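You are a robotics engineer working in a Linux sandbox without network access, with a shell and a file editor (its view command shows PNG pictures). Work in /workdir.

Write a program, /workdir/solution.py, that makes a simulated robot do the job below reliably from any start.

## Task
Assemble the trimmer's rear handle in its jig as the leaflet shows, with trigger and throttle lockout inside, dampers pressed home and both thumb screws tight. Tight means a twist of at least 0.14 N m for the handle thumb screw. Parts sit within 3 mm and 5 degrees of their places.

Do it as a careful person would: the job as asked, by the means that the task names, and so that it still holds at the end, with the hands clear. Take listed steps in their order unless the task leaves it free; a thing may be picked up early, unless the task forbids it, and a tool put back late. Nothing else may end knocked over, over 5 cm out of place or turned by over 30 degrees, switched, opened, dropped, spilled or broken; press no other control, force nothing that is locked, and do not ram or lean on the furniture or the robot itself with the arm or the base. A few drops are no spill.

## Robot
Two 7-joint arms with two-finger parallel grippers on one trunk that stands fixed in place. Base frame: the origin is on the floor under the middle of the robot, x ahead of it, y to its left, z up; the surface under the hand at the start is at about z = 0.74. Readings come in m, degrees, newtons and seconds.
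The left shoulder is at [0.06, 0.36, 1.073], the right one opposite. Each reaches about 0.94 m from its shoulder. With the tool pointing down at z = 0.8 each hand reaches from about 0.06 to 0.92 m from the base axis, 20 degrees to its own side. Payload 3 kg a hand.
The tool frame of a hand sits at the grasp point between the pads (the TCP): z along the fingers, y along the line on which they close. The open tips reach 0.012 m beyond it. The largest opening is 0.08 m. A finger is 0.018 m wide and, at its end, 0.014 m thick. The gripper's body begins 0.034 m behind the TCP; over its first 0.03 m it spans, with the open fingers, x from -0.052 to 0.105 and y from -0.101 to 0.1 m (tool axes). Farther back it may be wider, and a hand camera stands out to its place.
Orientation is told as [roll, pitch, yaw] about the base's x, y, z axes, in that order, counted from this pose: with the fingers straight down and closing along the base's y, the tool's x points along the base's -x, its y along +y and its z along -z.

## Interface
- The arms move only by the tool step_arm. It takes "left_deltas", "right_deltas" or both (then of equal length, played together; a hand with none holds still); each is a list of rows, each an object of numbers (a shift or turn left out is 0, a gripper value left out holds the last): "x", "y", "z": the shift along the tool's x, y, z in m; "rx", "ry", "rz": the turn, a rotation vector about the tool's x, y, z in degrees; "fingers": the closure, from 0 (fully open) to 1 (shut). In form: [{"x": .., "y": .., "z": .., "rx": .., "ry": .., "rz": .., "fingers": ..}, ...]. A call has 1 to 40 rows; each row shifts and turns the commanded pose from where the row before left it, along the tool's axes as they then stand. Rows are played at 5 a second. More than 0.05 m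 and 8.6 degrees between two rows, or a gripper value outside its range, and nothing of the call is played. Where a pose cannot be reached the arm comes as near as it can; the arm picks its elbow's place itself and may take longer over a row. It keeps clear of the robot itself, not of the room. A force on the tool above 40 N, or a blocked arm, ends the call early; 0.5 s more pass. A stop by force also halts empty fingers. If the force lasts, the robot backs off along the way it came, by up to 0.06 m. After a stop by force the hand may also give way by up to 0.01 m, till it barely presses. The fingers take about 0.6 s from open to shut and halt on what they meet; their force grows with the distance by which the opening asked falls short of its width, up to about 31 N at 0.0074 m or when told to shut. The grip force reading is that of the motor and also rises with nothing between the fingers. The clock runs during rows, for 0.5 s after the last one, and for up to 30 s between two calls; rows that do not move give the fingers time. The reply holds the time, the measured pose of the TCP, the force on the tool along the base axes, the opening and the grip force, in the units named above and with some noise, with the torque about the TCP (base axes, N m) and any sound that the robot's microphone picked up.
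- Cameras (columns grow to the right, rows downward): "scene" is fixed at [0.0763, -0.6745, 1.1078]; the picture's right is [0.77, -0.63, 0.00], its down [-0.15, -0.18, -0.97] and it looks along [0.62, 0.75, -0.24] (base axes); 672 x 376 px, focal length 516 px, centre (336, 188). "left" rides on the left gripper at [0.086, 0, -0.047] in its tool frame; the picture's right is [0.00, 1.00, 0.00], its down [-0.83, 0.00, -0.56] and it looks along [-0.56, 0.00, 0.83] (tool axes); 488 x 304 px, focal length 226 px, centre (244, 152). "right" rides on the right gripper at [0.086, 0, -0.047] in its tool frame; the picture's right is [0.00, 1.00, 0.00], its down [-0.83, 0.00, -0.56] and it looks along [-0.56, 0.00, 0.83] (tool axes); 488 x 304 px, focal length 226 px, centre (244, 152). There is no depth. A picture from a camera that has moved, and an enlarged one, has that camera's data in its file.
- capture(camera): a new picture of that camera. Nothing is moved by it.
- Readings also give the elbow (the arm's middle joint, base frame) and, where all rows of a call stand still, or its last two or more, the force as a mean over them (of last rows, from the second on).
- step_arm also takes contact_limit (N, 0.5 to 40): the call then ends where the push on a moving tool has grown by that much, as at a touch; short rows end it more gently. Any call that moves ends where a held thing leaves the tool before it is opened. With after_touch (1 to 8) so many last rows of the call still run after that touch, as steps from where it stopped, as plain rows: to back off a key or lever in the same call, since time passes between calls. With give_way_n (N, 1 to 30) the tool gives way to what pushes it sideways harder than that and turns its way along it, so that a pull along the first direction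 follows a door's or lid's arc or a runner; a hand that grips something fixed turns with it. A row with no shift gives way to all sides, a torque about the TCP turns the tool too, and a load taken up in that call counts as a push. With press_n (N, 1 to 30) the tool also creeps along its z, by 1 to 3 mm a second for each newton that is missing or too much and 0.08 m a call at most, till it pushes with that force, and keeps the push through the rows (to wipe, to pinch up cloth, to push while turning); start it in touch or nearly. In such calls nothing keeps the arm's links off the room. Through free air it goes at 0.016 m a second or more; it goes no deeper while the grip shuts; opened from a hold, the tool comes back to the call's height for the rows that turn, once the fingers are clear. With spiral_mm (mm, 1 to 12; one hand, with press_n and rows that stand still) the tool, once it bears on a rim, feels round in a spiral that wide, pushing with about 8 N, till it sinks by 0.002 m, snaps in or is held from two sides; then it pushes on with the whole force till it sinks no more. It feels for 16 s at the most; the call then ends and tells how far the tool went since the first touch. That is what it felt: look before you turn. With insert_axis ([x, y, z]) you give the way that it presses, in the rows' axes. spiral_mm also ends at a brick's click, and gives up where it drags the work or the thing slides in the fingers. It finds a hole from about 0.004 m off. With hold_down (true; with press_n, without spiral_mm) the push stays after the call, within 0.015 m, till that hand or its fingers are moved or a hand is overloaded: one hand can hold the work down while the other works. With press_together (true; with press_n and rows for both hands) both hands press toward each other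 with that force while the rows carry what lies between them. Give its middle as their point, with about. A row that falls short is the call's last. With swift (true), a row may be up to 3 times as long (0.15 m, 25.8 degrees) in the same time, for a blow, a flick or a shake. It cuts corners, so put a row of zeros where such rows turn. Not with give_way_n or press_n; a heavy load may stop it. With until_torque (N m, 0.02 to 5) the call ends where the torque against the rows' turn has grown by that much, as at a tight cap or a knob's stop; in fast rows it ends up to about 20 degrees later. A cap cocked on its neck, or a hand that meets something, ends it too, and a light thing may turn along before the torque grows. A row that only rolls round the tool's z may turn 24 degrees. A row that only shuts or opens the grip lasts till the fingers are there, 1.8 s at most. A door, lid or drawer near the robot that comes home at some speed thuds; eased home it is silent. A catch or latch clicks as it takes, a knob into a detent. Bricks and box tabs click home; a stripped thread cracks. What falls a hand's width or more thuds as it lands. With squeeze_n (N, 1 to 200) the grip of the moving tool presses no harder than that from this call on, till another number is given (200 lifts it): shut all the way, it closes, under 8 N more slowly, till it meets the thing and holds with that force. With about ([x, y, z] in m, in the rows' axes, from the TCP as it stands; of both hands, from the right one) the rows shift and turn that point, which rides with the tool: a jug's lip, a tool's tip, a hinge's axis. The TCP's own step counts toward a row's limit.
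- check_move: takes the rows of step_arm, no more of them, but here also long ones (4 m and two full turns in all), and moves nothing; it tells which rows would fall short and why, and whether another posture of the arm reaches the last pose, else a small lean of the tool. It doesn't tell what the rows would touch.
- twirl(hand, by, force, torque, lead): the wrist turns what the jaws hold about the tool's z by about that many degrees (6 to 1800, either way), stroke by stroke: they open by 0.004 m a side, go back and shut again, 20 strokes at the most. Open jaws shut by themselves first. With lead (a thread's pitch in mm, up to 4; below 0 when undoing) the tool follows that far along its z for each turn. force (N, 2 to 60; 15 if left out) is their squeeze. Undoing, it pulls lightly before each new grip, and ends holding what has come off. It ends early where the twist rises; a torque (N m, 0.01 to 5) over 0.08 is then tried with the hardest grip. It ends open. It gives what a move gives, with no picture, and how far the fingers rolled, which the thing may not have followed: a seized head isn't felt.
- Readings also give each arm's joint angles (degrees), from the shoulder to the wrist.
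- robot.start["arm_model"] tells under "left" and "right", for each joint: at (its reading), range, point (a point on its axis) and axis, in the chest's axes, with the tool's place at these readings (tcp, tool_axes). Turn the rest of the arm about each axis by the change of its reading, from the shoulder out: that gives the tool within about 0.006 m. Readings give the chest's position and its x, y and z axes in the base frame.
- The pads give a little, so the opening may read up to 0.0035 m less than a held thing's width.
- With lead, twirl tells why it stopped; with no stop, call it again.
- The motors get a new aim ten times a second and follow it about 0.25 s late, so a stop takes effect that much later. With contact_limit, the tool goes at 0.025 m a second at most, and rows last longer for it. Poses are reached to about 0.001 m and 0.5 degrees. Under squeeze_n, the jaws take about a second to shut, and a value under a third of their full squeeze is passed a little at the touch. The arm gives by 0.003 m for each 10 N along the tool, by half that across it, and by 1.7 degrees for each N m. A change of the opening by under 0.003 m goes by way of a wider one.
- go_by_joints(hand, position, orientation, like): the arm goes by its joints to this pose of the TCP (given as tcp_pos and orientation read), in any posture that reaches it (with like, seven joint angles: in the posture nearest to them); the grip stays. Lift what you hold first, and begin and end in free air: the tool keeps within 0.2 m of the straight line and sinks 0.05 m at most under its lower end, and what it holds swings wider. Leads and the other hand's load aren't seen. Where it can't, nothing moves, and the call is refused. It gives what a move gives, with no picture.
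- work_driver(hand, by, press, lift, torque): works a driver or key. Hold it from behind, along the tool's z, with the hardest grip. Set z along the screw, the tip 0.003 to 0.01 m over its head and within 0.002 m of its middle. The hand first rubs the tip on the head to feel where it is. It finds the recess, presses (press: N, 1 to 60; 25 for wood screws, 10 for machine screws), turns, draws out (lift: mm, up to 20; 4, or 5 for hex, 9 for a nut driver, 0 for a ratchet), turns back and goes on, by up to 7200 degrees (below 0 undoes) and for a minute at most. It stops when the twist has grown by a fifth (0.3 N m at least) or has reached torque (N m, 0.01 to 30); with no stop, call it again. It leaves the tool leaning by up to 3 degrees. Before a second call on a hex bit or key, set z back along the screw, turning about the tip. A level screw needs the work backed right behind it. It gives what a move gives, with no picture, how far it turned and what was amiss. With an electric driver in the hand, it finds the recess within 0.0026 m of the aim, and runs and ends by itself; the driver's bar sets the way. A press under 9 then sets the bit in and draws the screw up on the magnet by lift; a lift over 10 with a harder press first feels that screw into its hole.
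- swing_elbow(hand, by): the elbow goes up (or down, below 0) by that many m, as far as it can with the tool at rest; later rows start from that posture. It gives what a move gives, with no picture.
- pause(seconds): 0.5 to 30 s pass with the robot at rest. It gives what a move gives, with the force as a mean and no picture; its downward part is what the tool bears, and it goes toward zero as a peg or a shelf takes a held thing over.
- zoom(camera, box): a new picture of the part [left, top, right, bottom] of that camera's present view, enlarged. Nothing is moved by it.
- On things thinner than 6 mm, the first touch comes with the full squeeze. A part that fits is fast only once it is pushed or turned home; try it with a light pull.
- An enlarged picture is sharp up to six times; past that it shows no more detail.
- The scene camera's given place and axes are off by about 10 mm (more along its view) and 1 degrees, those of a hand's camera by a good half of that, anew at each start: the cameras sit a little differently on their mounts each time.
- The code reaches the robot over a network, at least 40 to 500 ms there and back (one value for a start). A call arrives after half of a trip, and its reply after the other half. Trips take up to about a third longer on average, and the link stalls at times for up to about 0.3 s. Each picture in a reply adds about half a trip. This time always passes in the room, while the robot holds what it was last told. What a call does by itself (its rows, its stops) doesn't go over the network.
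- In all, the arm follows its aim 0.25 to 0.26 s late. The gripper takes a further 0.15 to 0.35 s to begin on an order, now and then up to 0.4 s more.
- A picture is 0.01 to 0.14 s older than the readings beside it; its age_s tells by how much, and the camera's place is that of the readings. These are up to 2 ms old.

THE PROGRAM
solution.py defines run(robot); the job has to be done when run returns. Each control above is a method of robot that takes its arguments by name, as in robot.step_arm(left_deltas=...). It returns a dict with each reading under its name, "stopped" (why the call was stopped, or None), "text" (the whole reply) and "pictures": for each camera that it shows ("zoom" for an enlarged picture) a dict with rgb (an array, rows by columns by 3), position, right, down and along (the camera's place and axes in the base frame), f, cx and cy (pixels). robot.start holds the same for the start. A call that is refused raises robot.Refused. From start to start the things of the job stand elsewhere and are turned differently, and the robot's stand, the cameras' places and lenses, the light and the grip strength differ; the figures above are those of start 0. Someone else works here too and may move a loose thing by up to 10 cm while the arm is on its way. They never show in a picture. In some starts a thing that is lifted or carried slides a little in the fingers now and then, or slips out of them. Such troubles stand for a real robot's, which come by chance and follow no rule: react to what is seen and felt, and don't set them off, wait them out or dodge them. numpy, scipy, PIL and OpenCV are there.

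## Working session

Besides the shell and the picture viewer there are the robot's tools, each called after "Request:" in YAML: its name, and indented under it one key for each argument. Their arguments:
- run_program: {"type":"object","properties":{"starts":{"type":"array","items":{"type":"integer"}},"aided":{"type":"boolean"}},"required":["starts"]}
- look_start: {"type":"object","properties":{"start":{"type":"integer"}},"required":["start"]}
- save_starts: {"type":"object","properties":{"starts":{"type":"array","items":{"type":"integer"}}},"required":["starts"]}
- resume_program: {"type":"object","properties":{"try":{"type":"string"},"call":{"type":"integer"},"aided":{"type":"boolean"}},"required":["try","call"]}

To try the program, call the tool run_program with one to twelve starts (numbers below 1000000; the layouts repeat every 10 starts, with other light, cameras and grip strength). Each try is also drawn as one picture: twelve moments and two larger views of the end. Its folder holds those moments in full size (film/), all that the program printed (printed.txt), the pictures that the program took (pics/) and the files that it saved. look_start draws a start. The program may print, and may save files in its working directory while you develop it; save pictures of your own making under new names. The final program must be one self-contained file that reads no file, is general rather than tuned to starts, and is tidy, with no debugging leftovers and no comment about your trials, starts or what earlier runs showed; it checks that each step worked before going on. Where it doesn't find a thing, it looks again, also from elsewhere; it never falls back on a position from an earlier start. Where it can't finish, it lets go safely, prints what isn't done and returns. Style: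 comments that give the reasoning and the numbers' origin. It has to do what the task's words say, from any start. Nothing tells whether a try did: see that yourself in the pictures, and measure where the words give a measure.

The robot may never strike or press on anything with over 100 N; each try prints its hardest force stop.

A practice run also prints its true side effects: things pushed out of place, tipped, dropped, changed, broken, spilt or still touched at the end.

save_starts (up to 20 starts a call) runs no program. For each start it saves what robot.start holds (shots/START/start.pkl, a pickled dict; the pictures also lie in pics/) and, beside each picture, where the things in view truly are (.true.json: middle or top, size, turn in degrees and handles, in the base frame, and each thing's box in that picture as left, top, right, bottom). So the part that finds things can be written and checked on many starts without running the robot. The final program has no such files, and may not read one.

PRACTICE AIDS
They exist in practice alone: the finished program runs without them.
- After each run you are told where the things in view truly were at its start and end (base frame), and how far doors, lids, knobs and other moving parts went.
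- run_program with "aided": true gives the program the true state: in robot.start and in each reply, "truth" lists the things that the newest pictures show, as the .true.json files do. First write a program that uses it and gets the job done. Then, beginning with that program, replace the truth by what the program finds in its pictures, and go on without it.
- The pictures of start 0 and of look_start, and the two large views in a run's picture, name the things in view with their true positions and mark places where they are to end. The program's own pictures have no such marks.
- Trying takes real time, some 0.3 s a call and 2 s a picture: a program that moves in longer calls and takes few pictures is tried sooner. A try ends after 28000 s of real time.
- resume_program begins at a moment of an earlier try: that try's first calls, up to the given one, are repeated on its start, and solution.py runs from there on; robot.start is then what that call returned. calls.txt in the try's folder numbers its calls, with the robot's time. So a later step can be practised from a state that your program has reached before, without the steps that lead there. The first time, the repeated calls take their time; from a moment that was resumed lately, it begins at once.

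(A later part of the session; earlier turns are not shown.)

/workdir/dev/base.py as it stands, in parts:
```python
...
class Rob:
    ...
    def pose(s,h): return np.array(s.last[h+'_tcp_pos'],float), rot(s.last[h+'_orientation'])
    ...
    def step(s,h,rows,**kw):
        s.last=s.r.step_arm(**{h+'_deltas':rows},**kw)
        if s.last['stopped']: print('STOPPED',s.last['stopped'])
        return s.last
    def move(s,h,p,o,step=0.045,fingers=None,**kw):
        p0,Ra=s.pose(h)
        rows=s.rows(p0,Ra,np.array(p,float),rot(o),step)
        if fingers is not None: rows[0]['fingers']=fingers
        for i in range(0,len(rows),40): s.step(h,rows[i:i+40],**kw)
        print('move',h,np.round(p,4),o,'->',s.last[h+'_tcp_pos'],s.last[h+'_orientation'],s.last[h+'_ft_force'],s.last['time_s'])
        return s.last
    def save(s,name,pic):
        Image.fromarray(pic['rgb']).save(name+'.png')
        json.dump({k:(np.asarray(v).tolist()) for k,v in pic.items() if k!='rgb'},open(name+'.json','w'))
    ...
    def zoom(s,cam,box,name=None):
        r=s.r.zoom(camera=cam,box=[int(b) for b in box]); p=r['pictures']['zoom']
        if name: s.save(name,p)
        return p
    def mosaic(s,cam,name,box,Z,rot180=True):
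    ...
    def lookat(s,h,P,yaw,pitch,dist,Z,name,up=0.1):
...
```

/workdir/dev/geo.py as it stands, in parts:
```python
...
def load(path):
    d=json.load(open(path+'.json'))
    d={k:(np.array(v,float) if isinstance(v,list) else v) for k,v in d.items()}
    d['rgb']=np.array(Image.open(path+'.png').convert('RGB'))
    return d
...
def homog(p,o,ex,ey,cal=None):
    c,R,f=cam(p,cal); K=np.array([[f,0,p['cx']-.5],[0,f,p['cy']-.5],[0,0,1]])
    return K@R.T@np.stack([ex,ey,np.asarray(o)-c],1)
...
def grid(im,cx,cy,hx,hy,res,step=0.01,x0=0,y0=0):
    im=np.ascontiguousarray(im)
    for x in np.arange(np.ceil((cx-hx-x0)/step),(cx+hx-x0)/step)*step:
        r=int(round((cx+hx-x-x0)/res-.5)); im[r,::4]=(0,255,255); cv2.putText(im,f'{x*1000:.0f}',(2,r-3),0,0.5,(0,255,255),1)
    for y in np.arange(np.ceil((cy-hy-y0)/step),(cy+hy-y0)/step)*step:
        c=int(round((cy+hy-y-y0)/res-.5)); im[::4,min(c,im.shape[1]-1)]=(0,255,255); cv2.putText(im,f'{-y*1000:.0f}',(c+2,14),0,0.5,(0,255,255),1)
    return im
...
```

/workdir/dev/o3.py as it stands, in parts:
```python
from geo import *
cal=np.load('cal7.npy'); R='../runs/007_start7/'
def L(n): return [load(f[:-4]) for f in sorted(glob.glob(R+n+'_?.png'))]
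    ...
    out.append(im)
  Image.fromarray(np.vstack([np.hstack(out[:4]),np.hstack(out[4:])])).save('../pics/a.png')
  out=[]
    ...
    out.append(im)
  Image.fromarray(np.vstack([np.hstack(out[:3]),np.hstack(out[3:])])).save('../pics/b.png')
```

View /workdir/pics/a.png

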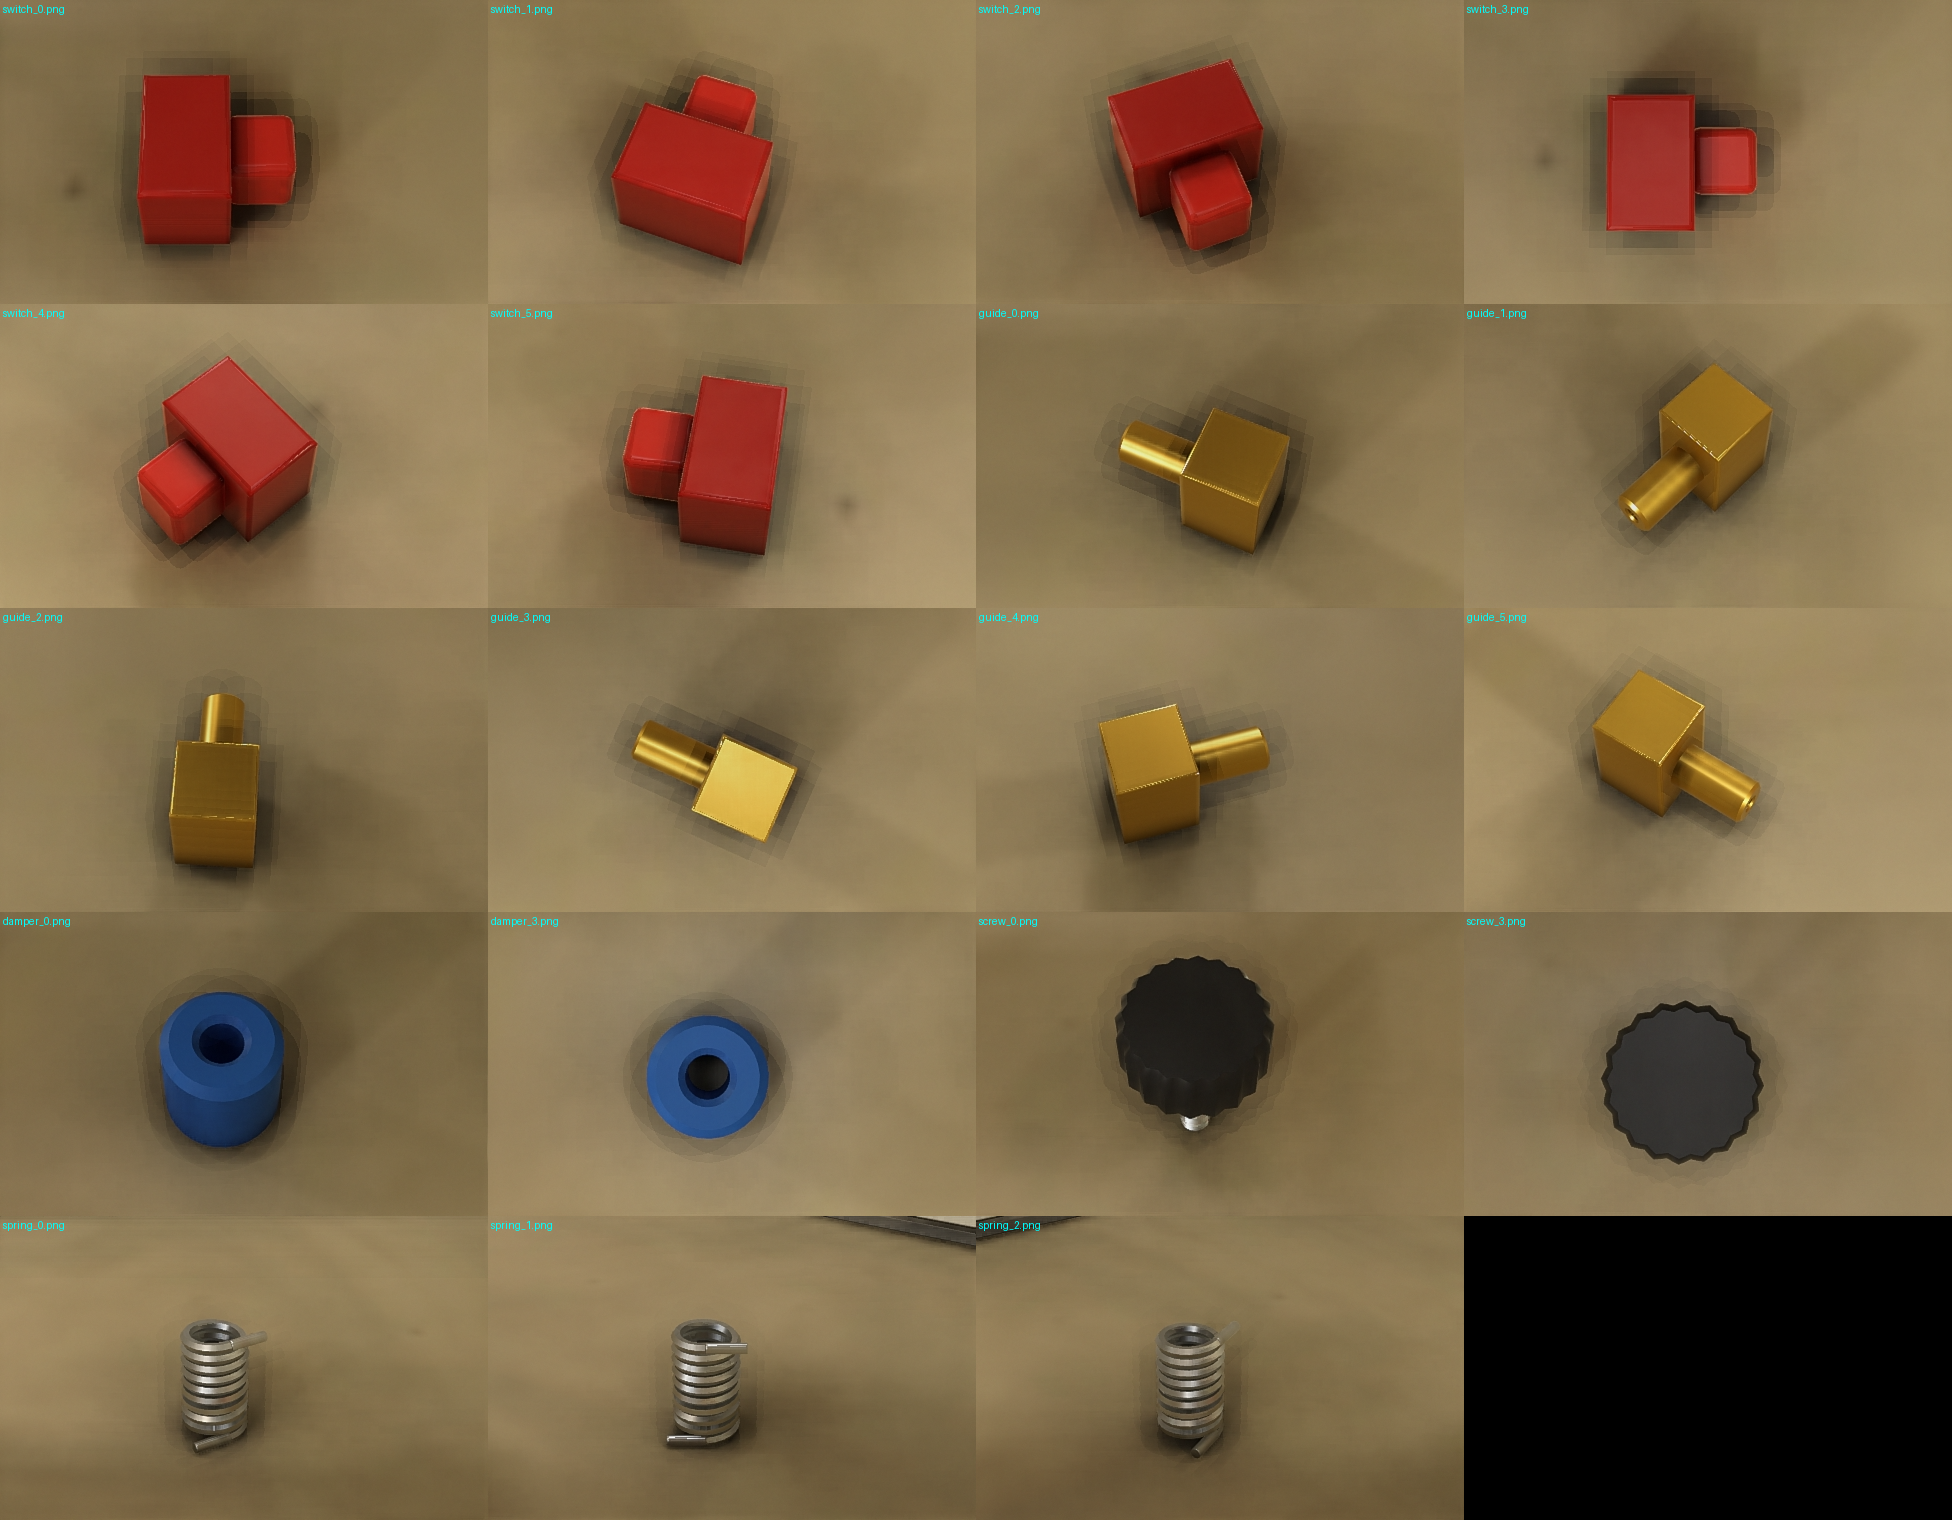

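View /workdir/pics/b.png

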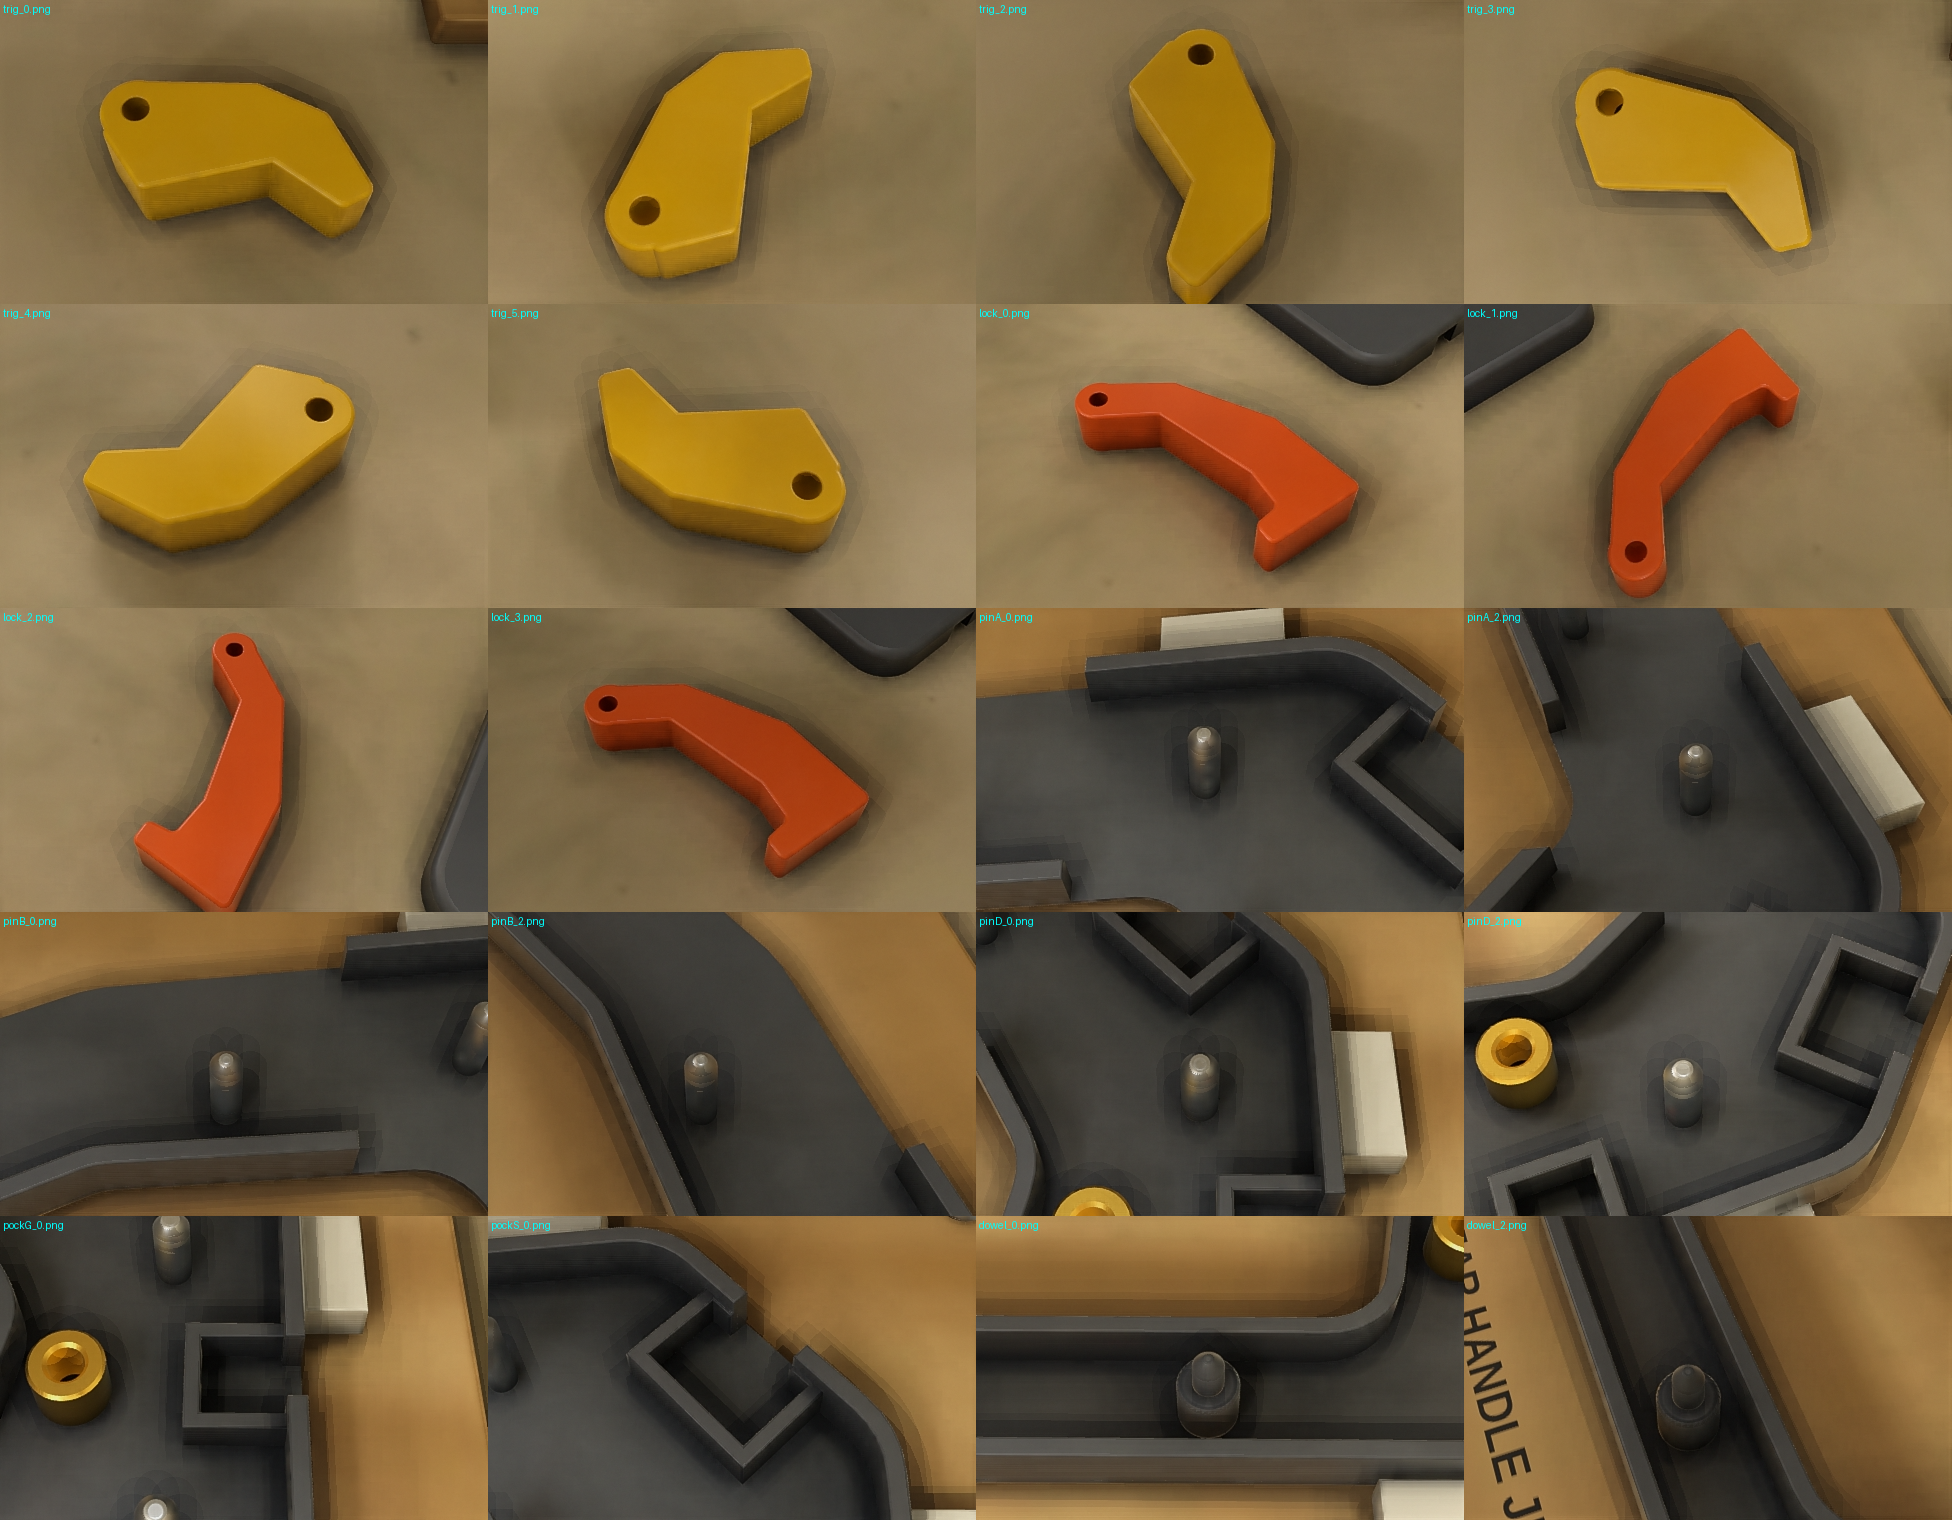

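```bash
cd /workdir/dev; sed -i 's/im\[r,::4\]/im[min(r,im.shape[0]-1),::4]/' geo.py; time python3 o3.py && echo ok
```

```text
ok
real	0m27.648s
user	0m28.459s
sys	0m1.624s
```

View /workdir/pics/a.png

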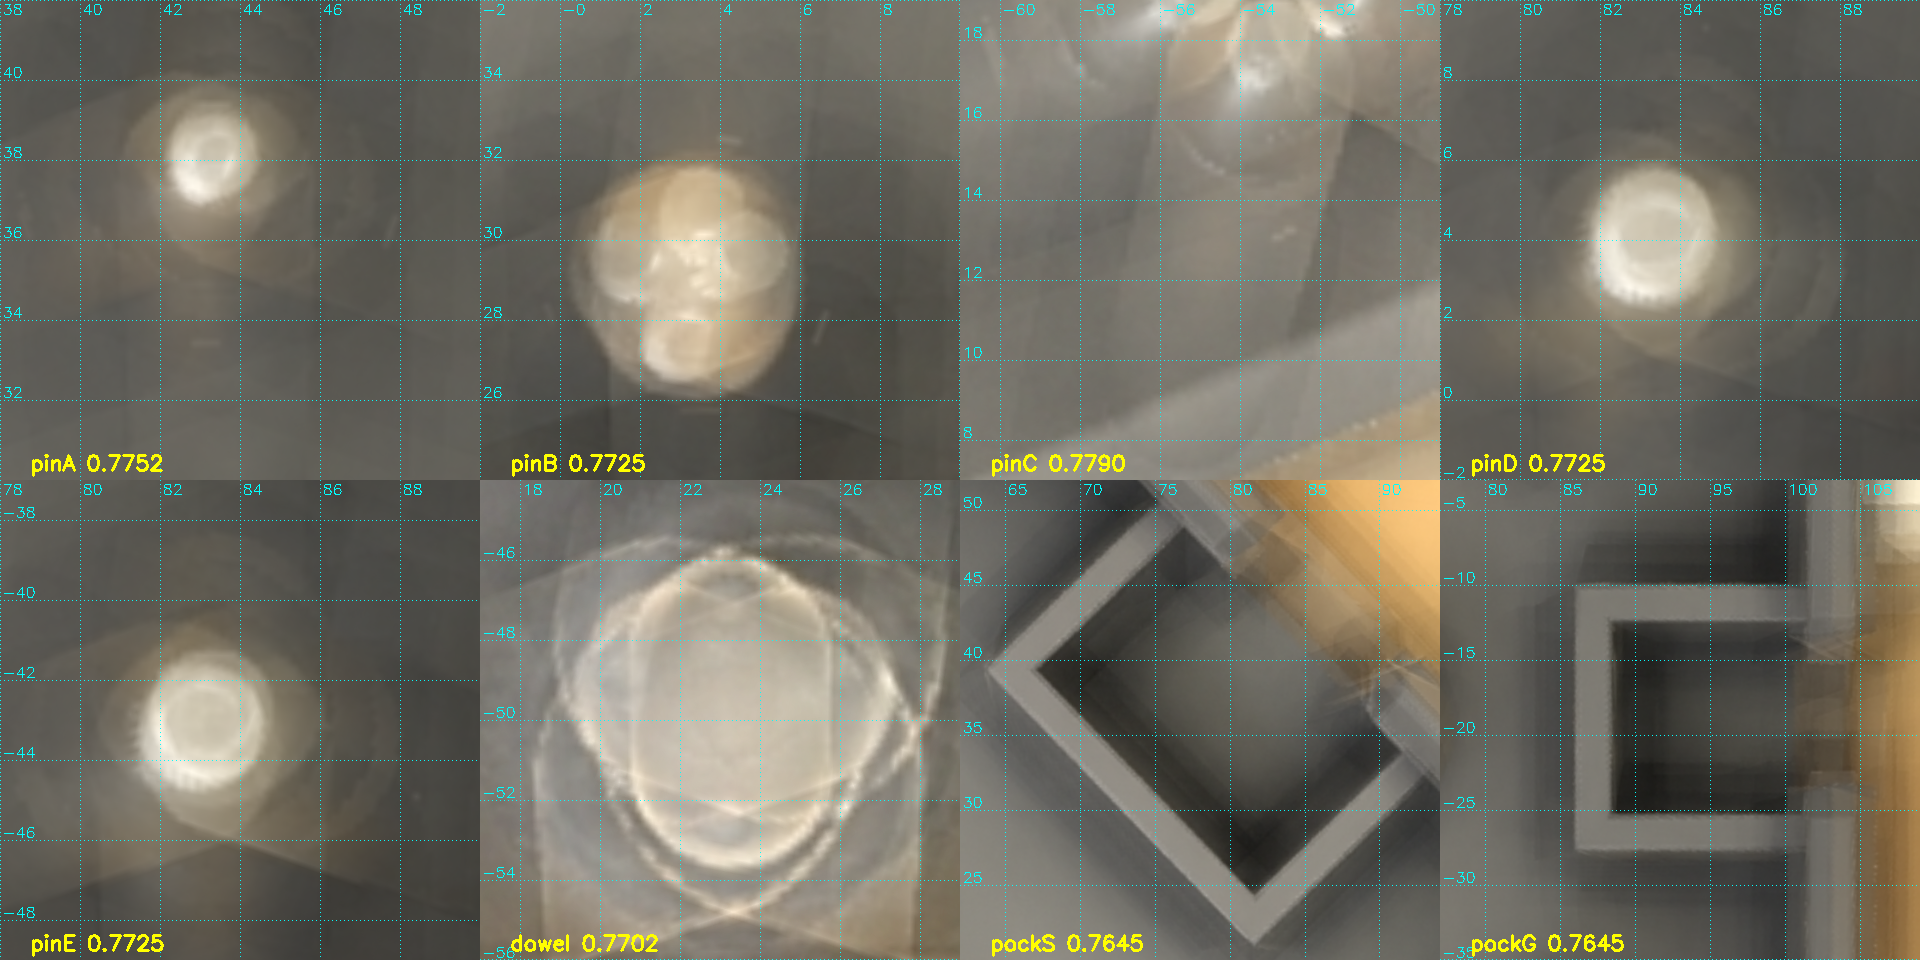

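View /workdir/pics/b.png

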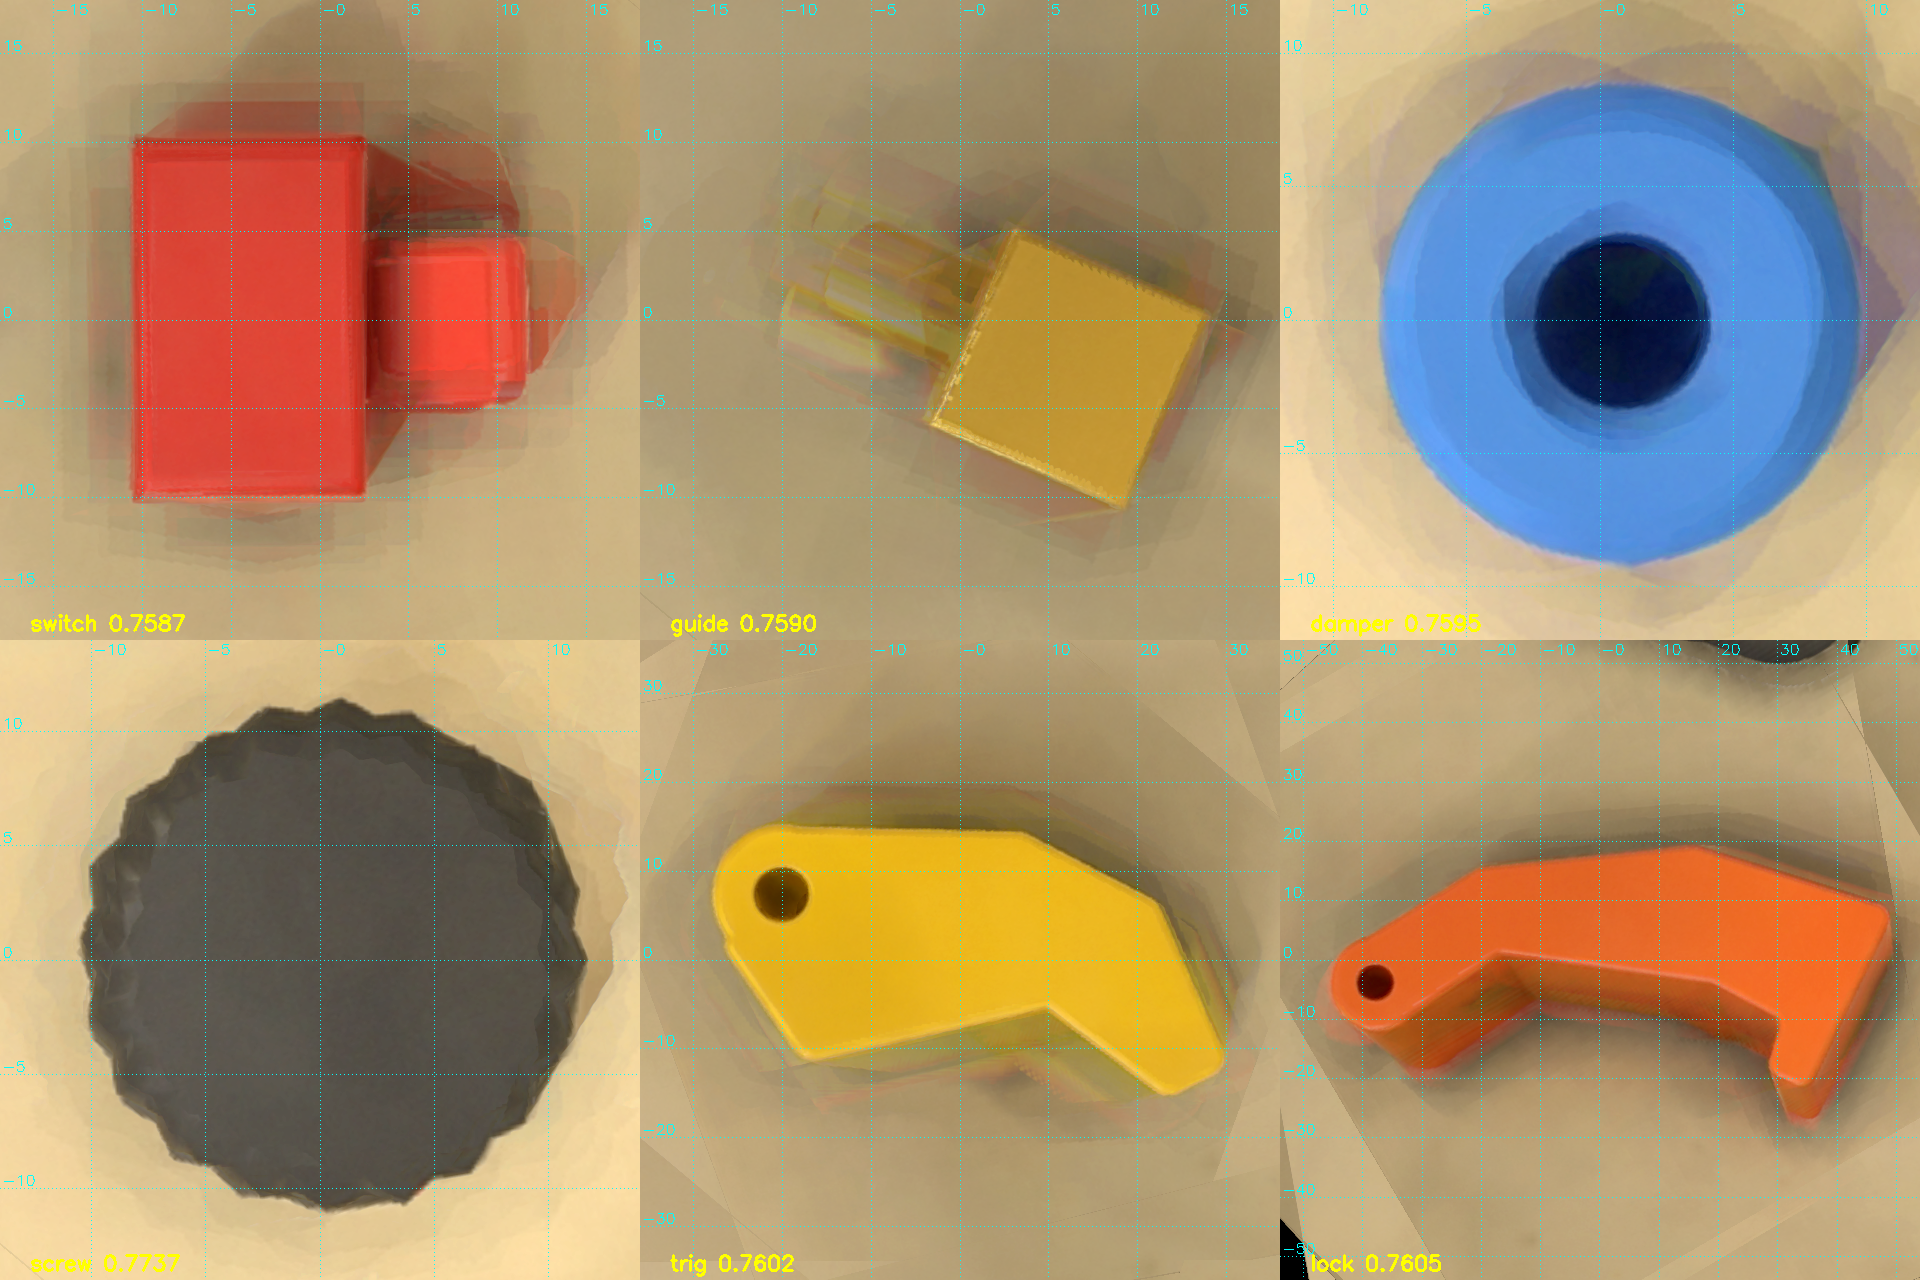

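```bash
cd /workdir; cat dev/base.py > solution.py; cat >> solution.py <<'E'
def run(robot):
    b=Rob(robot)
    b.move('left',[0.45,0.25,1.0],[0,0,0])
    b.move('right',[0.6,-0.3,1.0],[0,0,0])
    # leaflet
    b.move('right',[0.87,-0.17,0.99],[0,-27,0]); b.last=robot.pause(seconds=0.5)
    b.mosaic('right','leaf',[122,76,366,228],6)
    b.move('right',[0.6,-0.3,1.0],[0,0,0])
    b.move('left',[0.55,0.1,0.97],[0,0,0],fingers=0.75)
    b.lookat('right',[0.53,0.1,1.0],90,-50,0.30,2,'hand0',0.1)
    b.lookat('right',[0.55,0.09,0.97],90,-50,0.25,4,'hand1',0.1)
    b.move('right',np.array(b.pose('right')[0])+[0,-0.08,0],b.last['right_orientation'])
    b.move('left',[0.55,0.1,0.97],[0,0,-90])
    b.lookat('right',[0.55,0.1,1.0],90,-50,0.33,2,'hand2',0.1)
    b.lookat('right',[0.55,0.1,0.97],90,-50,0.2,4,'hand3',0.1)
    print(b.last['text'])
    for f in (0.0,0.5,0.75,1.0):
        b.step('right',[dict(fingers=f)]); b.last=robot.pause(seconds=1); print(f,b.last['right_opening'],b.last['right_grasp_force'])
        b.zoom('right',[183,195,305,271] if f>0.4 else [305,195,427,271],f'fing{f}')
E
```

```text
(no output)
```

Request:
run_program:
  starts: [7]
  aided: true

```text
start 7: the program ran to its end; ended at 51 s after 48 calls; force stops 0; side effects: none; picture: runs/008_start7/film.png
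truly, at the start (base frame, m): upper handle shell middle [0.888, 0.109, 0.747], turned -110.0 degrees; throttle trigger middle [0.641, -0.01, 0.749], turned 13.0 degrees; throttle lockout lever middle [0.734, 0.067, 0.749], turned -114.0 degrees; stop switch middle [0.594, -0.318, 0.749], turned -180.0 degrees; throttle cable guide middle [0.604, -0.43, 0.749], turned 66.0 degrees; vibration damper middle [0.661, -0.544, 0.749], turned -75.0 degrees; vibration damper middle [0.628, -0.183, 0.749], turned -154.0 degrees; handle thumb screw middle [0.796, -0.37, 0.757], turned -125.0 degrees; handle thumb screw middle [0.675, -0.445, 0.757], turned 97.0 degrees; lower handle shell middle [0.769, -0.199, 0.763], turned -90.0 degrees; line eyelet middle [0.665, -0.61, 0.75], turned -90.0 degrees
truly, at the end (base frame, m): upper handle shell middle [0.888, 0.109, 0.747], turned -110.0 degrees; throttle trigger middle [0.641, -0.01, 0.749], turned 13.0 degrees; throttle lockout lever middle [0.734, 0.067, 0.749], turned -114.0 degrees; stop switch middle [0.594, -0.318, 0.749], turned -180.0 degrees; throttle cable guide middle [0.604, -0.43, 0.749], turned 66.0 degrees; vibration damper middle [0.628, -0.183, 0.749], turned -154.0 degrees; handle thumb screw middle [0.796, -0.37, 0.757], turned -125.0 degrees; handle thumb screw middle [0.675, -0.445, 0.757], turned 97.0 degrees; lower handle shell middle [0.769, -0.199, 0.763], turned -90.0 degrees
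move left [0.45 0.25 1.  ] [0, 0, 0] -> [0.4484, 0.2494, 0.9998] [-0.2, 0.0, -0.1] [0.1, -0.2, 0.8] 1.7
move right [ 0.6 -0.3  1. ] [0, 0, 0] -> [0.6, -0.3001, 1.0008] [-0.1, 0.1, 0.0] [-0.2, 0.3, 1.3] 2.9
move right [ 0.87 -0.17  0.99] [0, -27, 0] -> [0.8705, -0.1695, 0.9894] [0.0, -26.8, -0.2] [-0.5, -0.4, -0.5] 5.2
move right [ 0.6 -0.3  1. ] [0, 0, 0] -> [0.5983, -0.3, 0.9982] [0.1, -0.5, 0.2] [-0.7, -0.1, -0.5] 18.0
move left [0.55 0.1  0.97] [0, 0, 0] -> [0.5495, 0.1004, 0.9702] [-0.1, 0.3, 0.1] [-0.1, 0.7, -0.1] 19.7
move right [ 0.53   -0.1025  1.0965] [0.0, -50.0, 89.99999999999999] -> [0.5318, -0.1025, 1.0967] [0.2, -50.0, 90.0] [-0.2, -0.1, -0.2] 22.9
move right [ 0.55   -0.0635  1.0564] [0.0, -50.0, 89.99999999999999] -> [0.5491, -0.0634, 1.056] [0.4, -50.0, 89.8] [-0.1, -0.5, -0.1] 25.8
move right [ 0.549  -0.1434  1.0558] [0.4, -50.0, 89.7] -> [0.549, -0.1421, 1.0569] [0.1, -50.2, 89.9] [-0.9, 1.3, -0.7] 28.8
move left [0.55 0.1  0.97] [0, 0, -90] -> [0.5504, 0.0994, 0.9705] [0.2, 0.3, -90.2] [-0.3, -0.1, -0.2] 31.9
move right [ 0.55   -0.1319  1.1026] [0.0, -50.0, 89.99999999999999] -> [0.5501, -0.1323, 1.1031] [-0.1, -49.6, 89.9] [0.1, 0.1, 0.3] 33.0
move right [ 0.55   -0.0046  1.0462] [0.0, -50.0, 89.99999999999999] -> [0.5503, -0.0042, 1.046] [-0.3, -50.2, 90.4] [0.7, -0.5, -0.6] 36.2
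time_s: 37.6
left_tcp_pos: [0.5504, 0.0993, 0.9706]
left_orientation: [0.2, 0.3, -90.1]
left_ft_force: [-0.1, 0.6, 0.0]
left_mean force: [-0.1, -0.02, -0.3]
left_ft_torque: [0.01, -0.01, 0.02]
left_opening: 0.0201
left_grasp_force: 0.2
left_joint angles: [19.5, 8.4, 8.7, 123.9, -2.2, 47.8, -60.5]
left_elbow: [0.1735, 0.3051, 1.375]
right_tcp_pos: [0.5502, -0.0041, 1.0461]
right_orientation: [-0.4, -50.2, 90.4]
right_ft_force: [0.3, 0.3, 0.0]
right_mean force: [0.21, 0.33, 0.02]
right_ft_torque: [0.05, 0.0, 0.0]
right_opening: 0.08
right_grasp_force: 0.1
right_joint angles: [21.5, 5.3, 6.7, 123.9, 67.9, 46.3, -110.3]
right_elbow: [0.1603, -0.3101, 1.3785]
chest position: [0.0, 0.0, 1.073]
chest axes: [[1.0, 0.0, 0.0], [0.0, 1.0, 0.0], [0.0, 0.0, 1.0]]
0.0 0.08 0.0
0.5 0.0399 0.1
0.75 0.0199 0.0
1.0 0.0004 20.0
```

```bash
cd /workdir/dev; cat > o4.py <<'E'
from geo import *
cal=np.load('cal7.npy'); R='../runs/008_start7/'
out=[]
for n,c,h,st in [('hand0',[0.52,0.1,1.0],0.1,0.02),('hand1',[0.55,0.09,0.97],0.025,0.005),('hand2',[0.55,0.1,1.0],0.15,0.02),('hand3',[0.55,0.1,0.97],0.025,0.005)]:
    p=load(R+n); res=h/400; 
    H=homog(p,[c[0]-h,c[1],c[2]+h*0.65],np.array([res,0,0]),np.array([0,0,-res]),cal)
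    im=cv2.warpPerspective(p['rgb'],H,(800,520),flags=cv2.INTER_CUBIC|cv2.WARP_INVERSE_MAP)
    for k in range(-10,11):
        x=int((0.55+k*st-c[0]+h)/res); y=int((c[2]+h*.65-0.97-k*st)/res)
        if 0<=x<800: im[::4,x]=(0,255,255); cv2.putText(im,f'{k*st*1000:.0f}',(x+2,14),0,0.5,(0,255,255),1)
        if 0<=y<520: im[y,::4]=(0,255,255); cv2.putText(im,f'{k*st*1000:.0f}',(2,y-2),0,0.5,(0,255,255),1)
    out.append(im)
Image.fromarray(np.vstack([np.hstack(out[:2]),np.hstack(out[2:])])).save('../pics/a.png')
im=Image.open(R+'leaf_r.png'); print(im.size); im.crop((0,0,im.size[0],im.size[1])).save('../pics/b.png')
E
python3 o4.py && echo ok
```

```text
(1952, 1216)
ok
```

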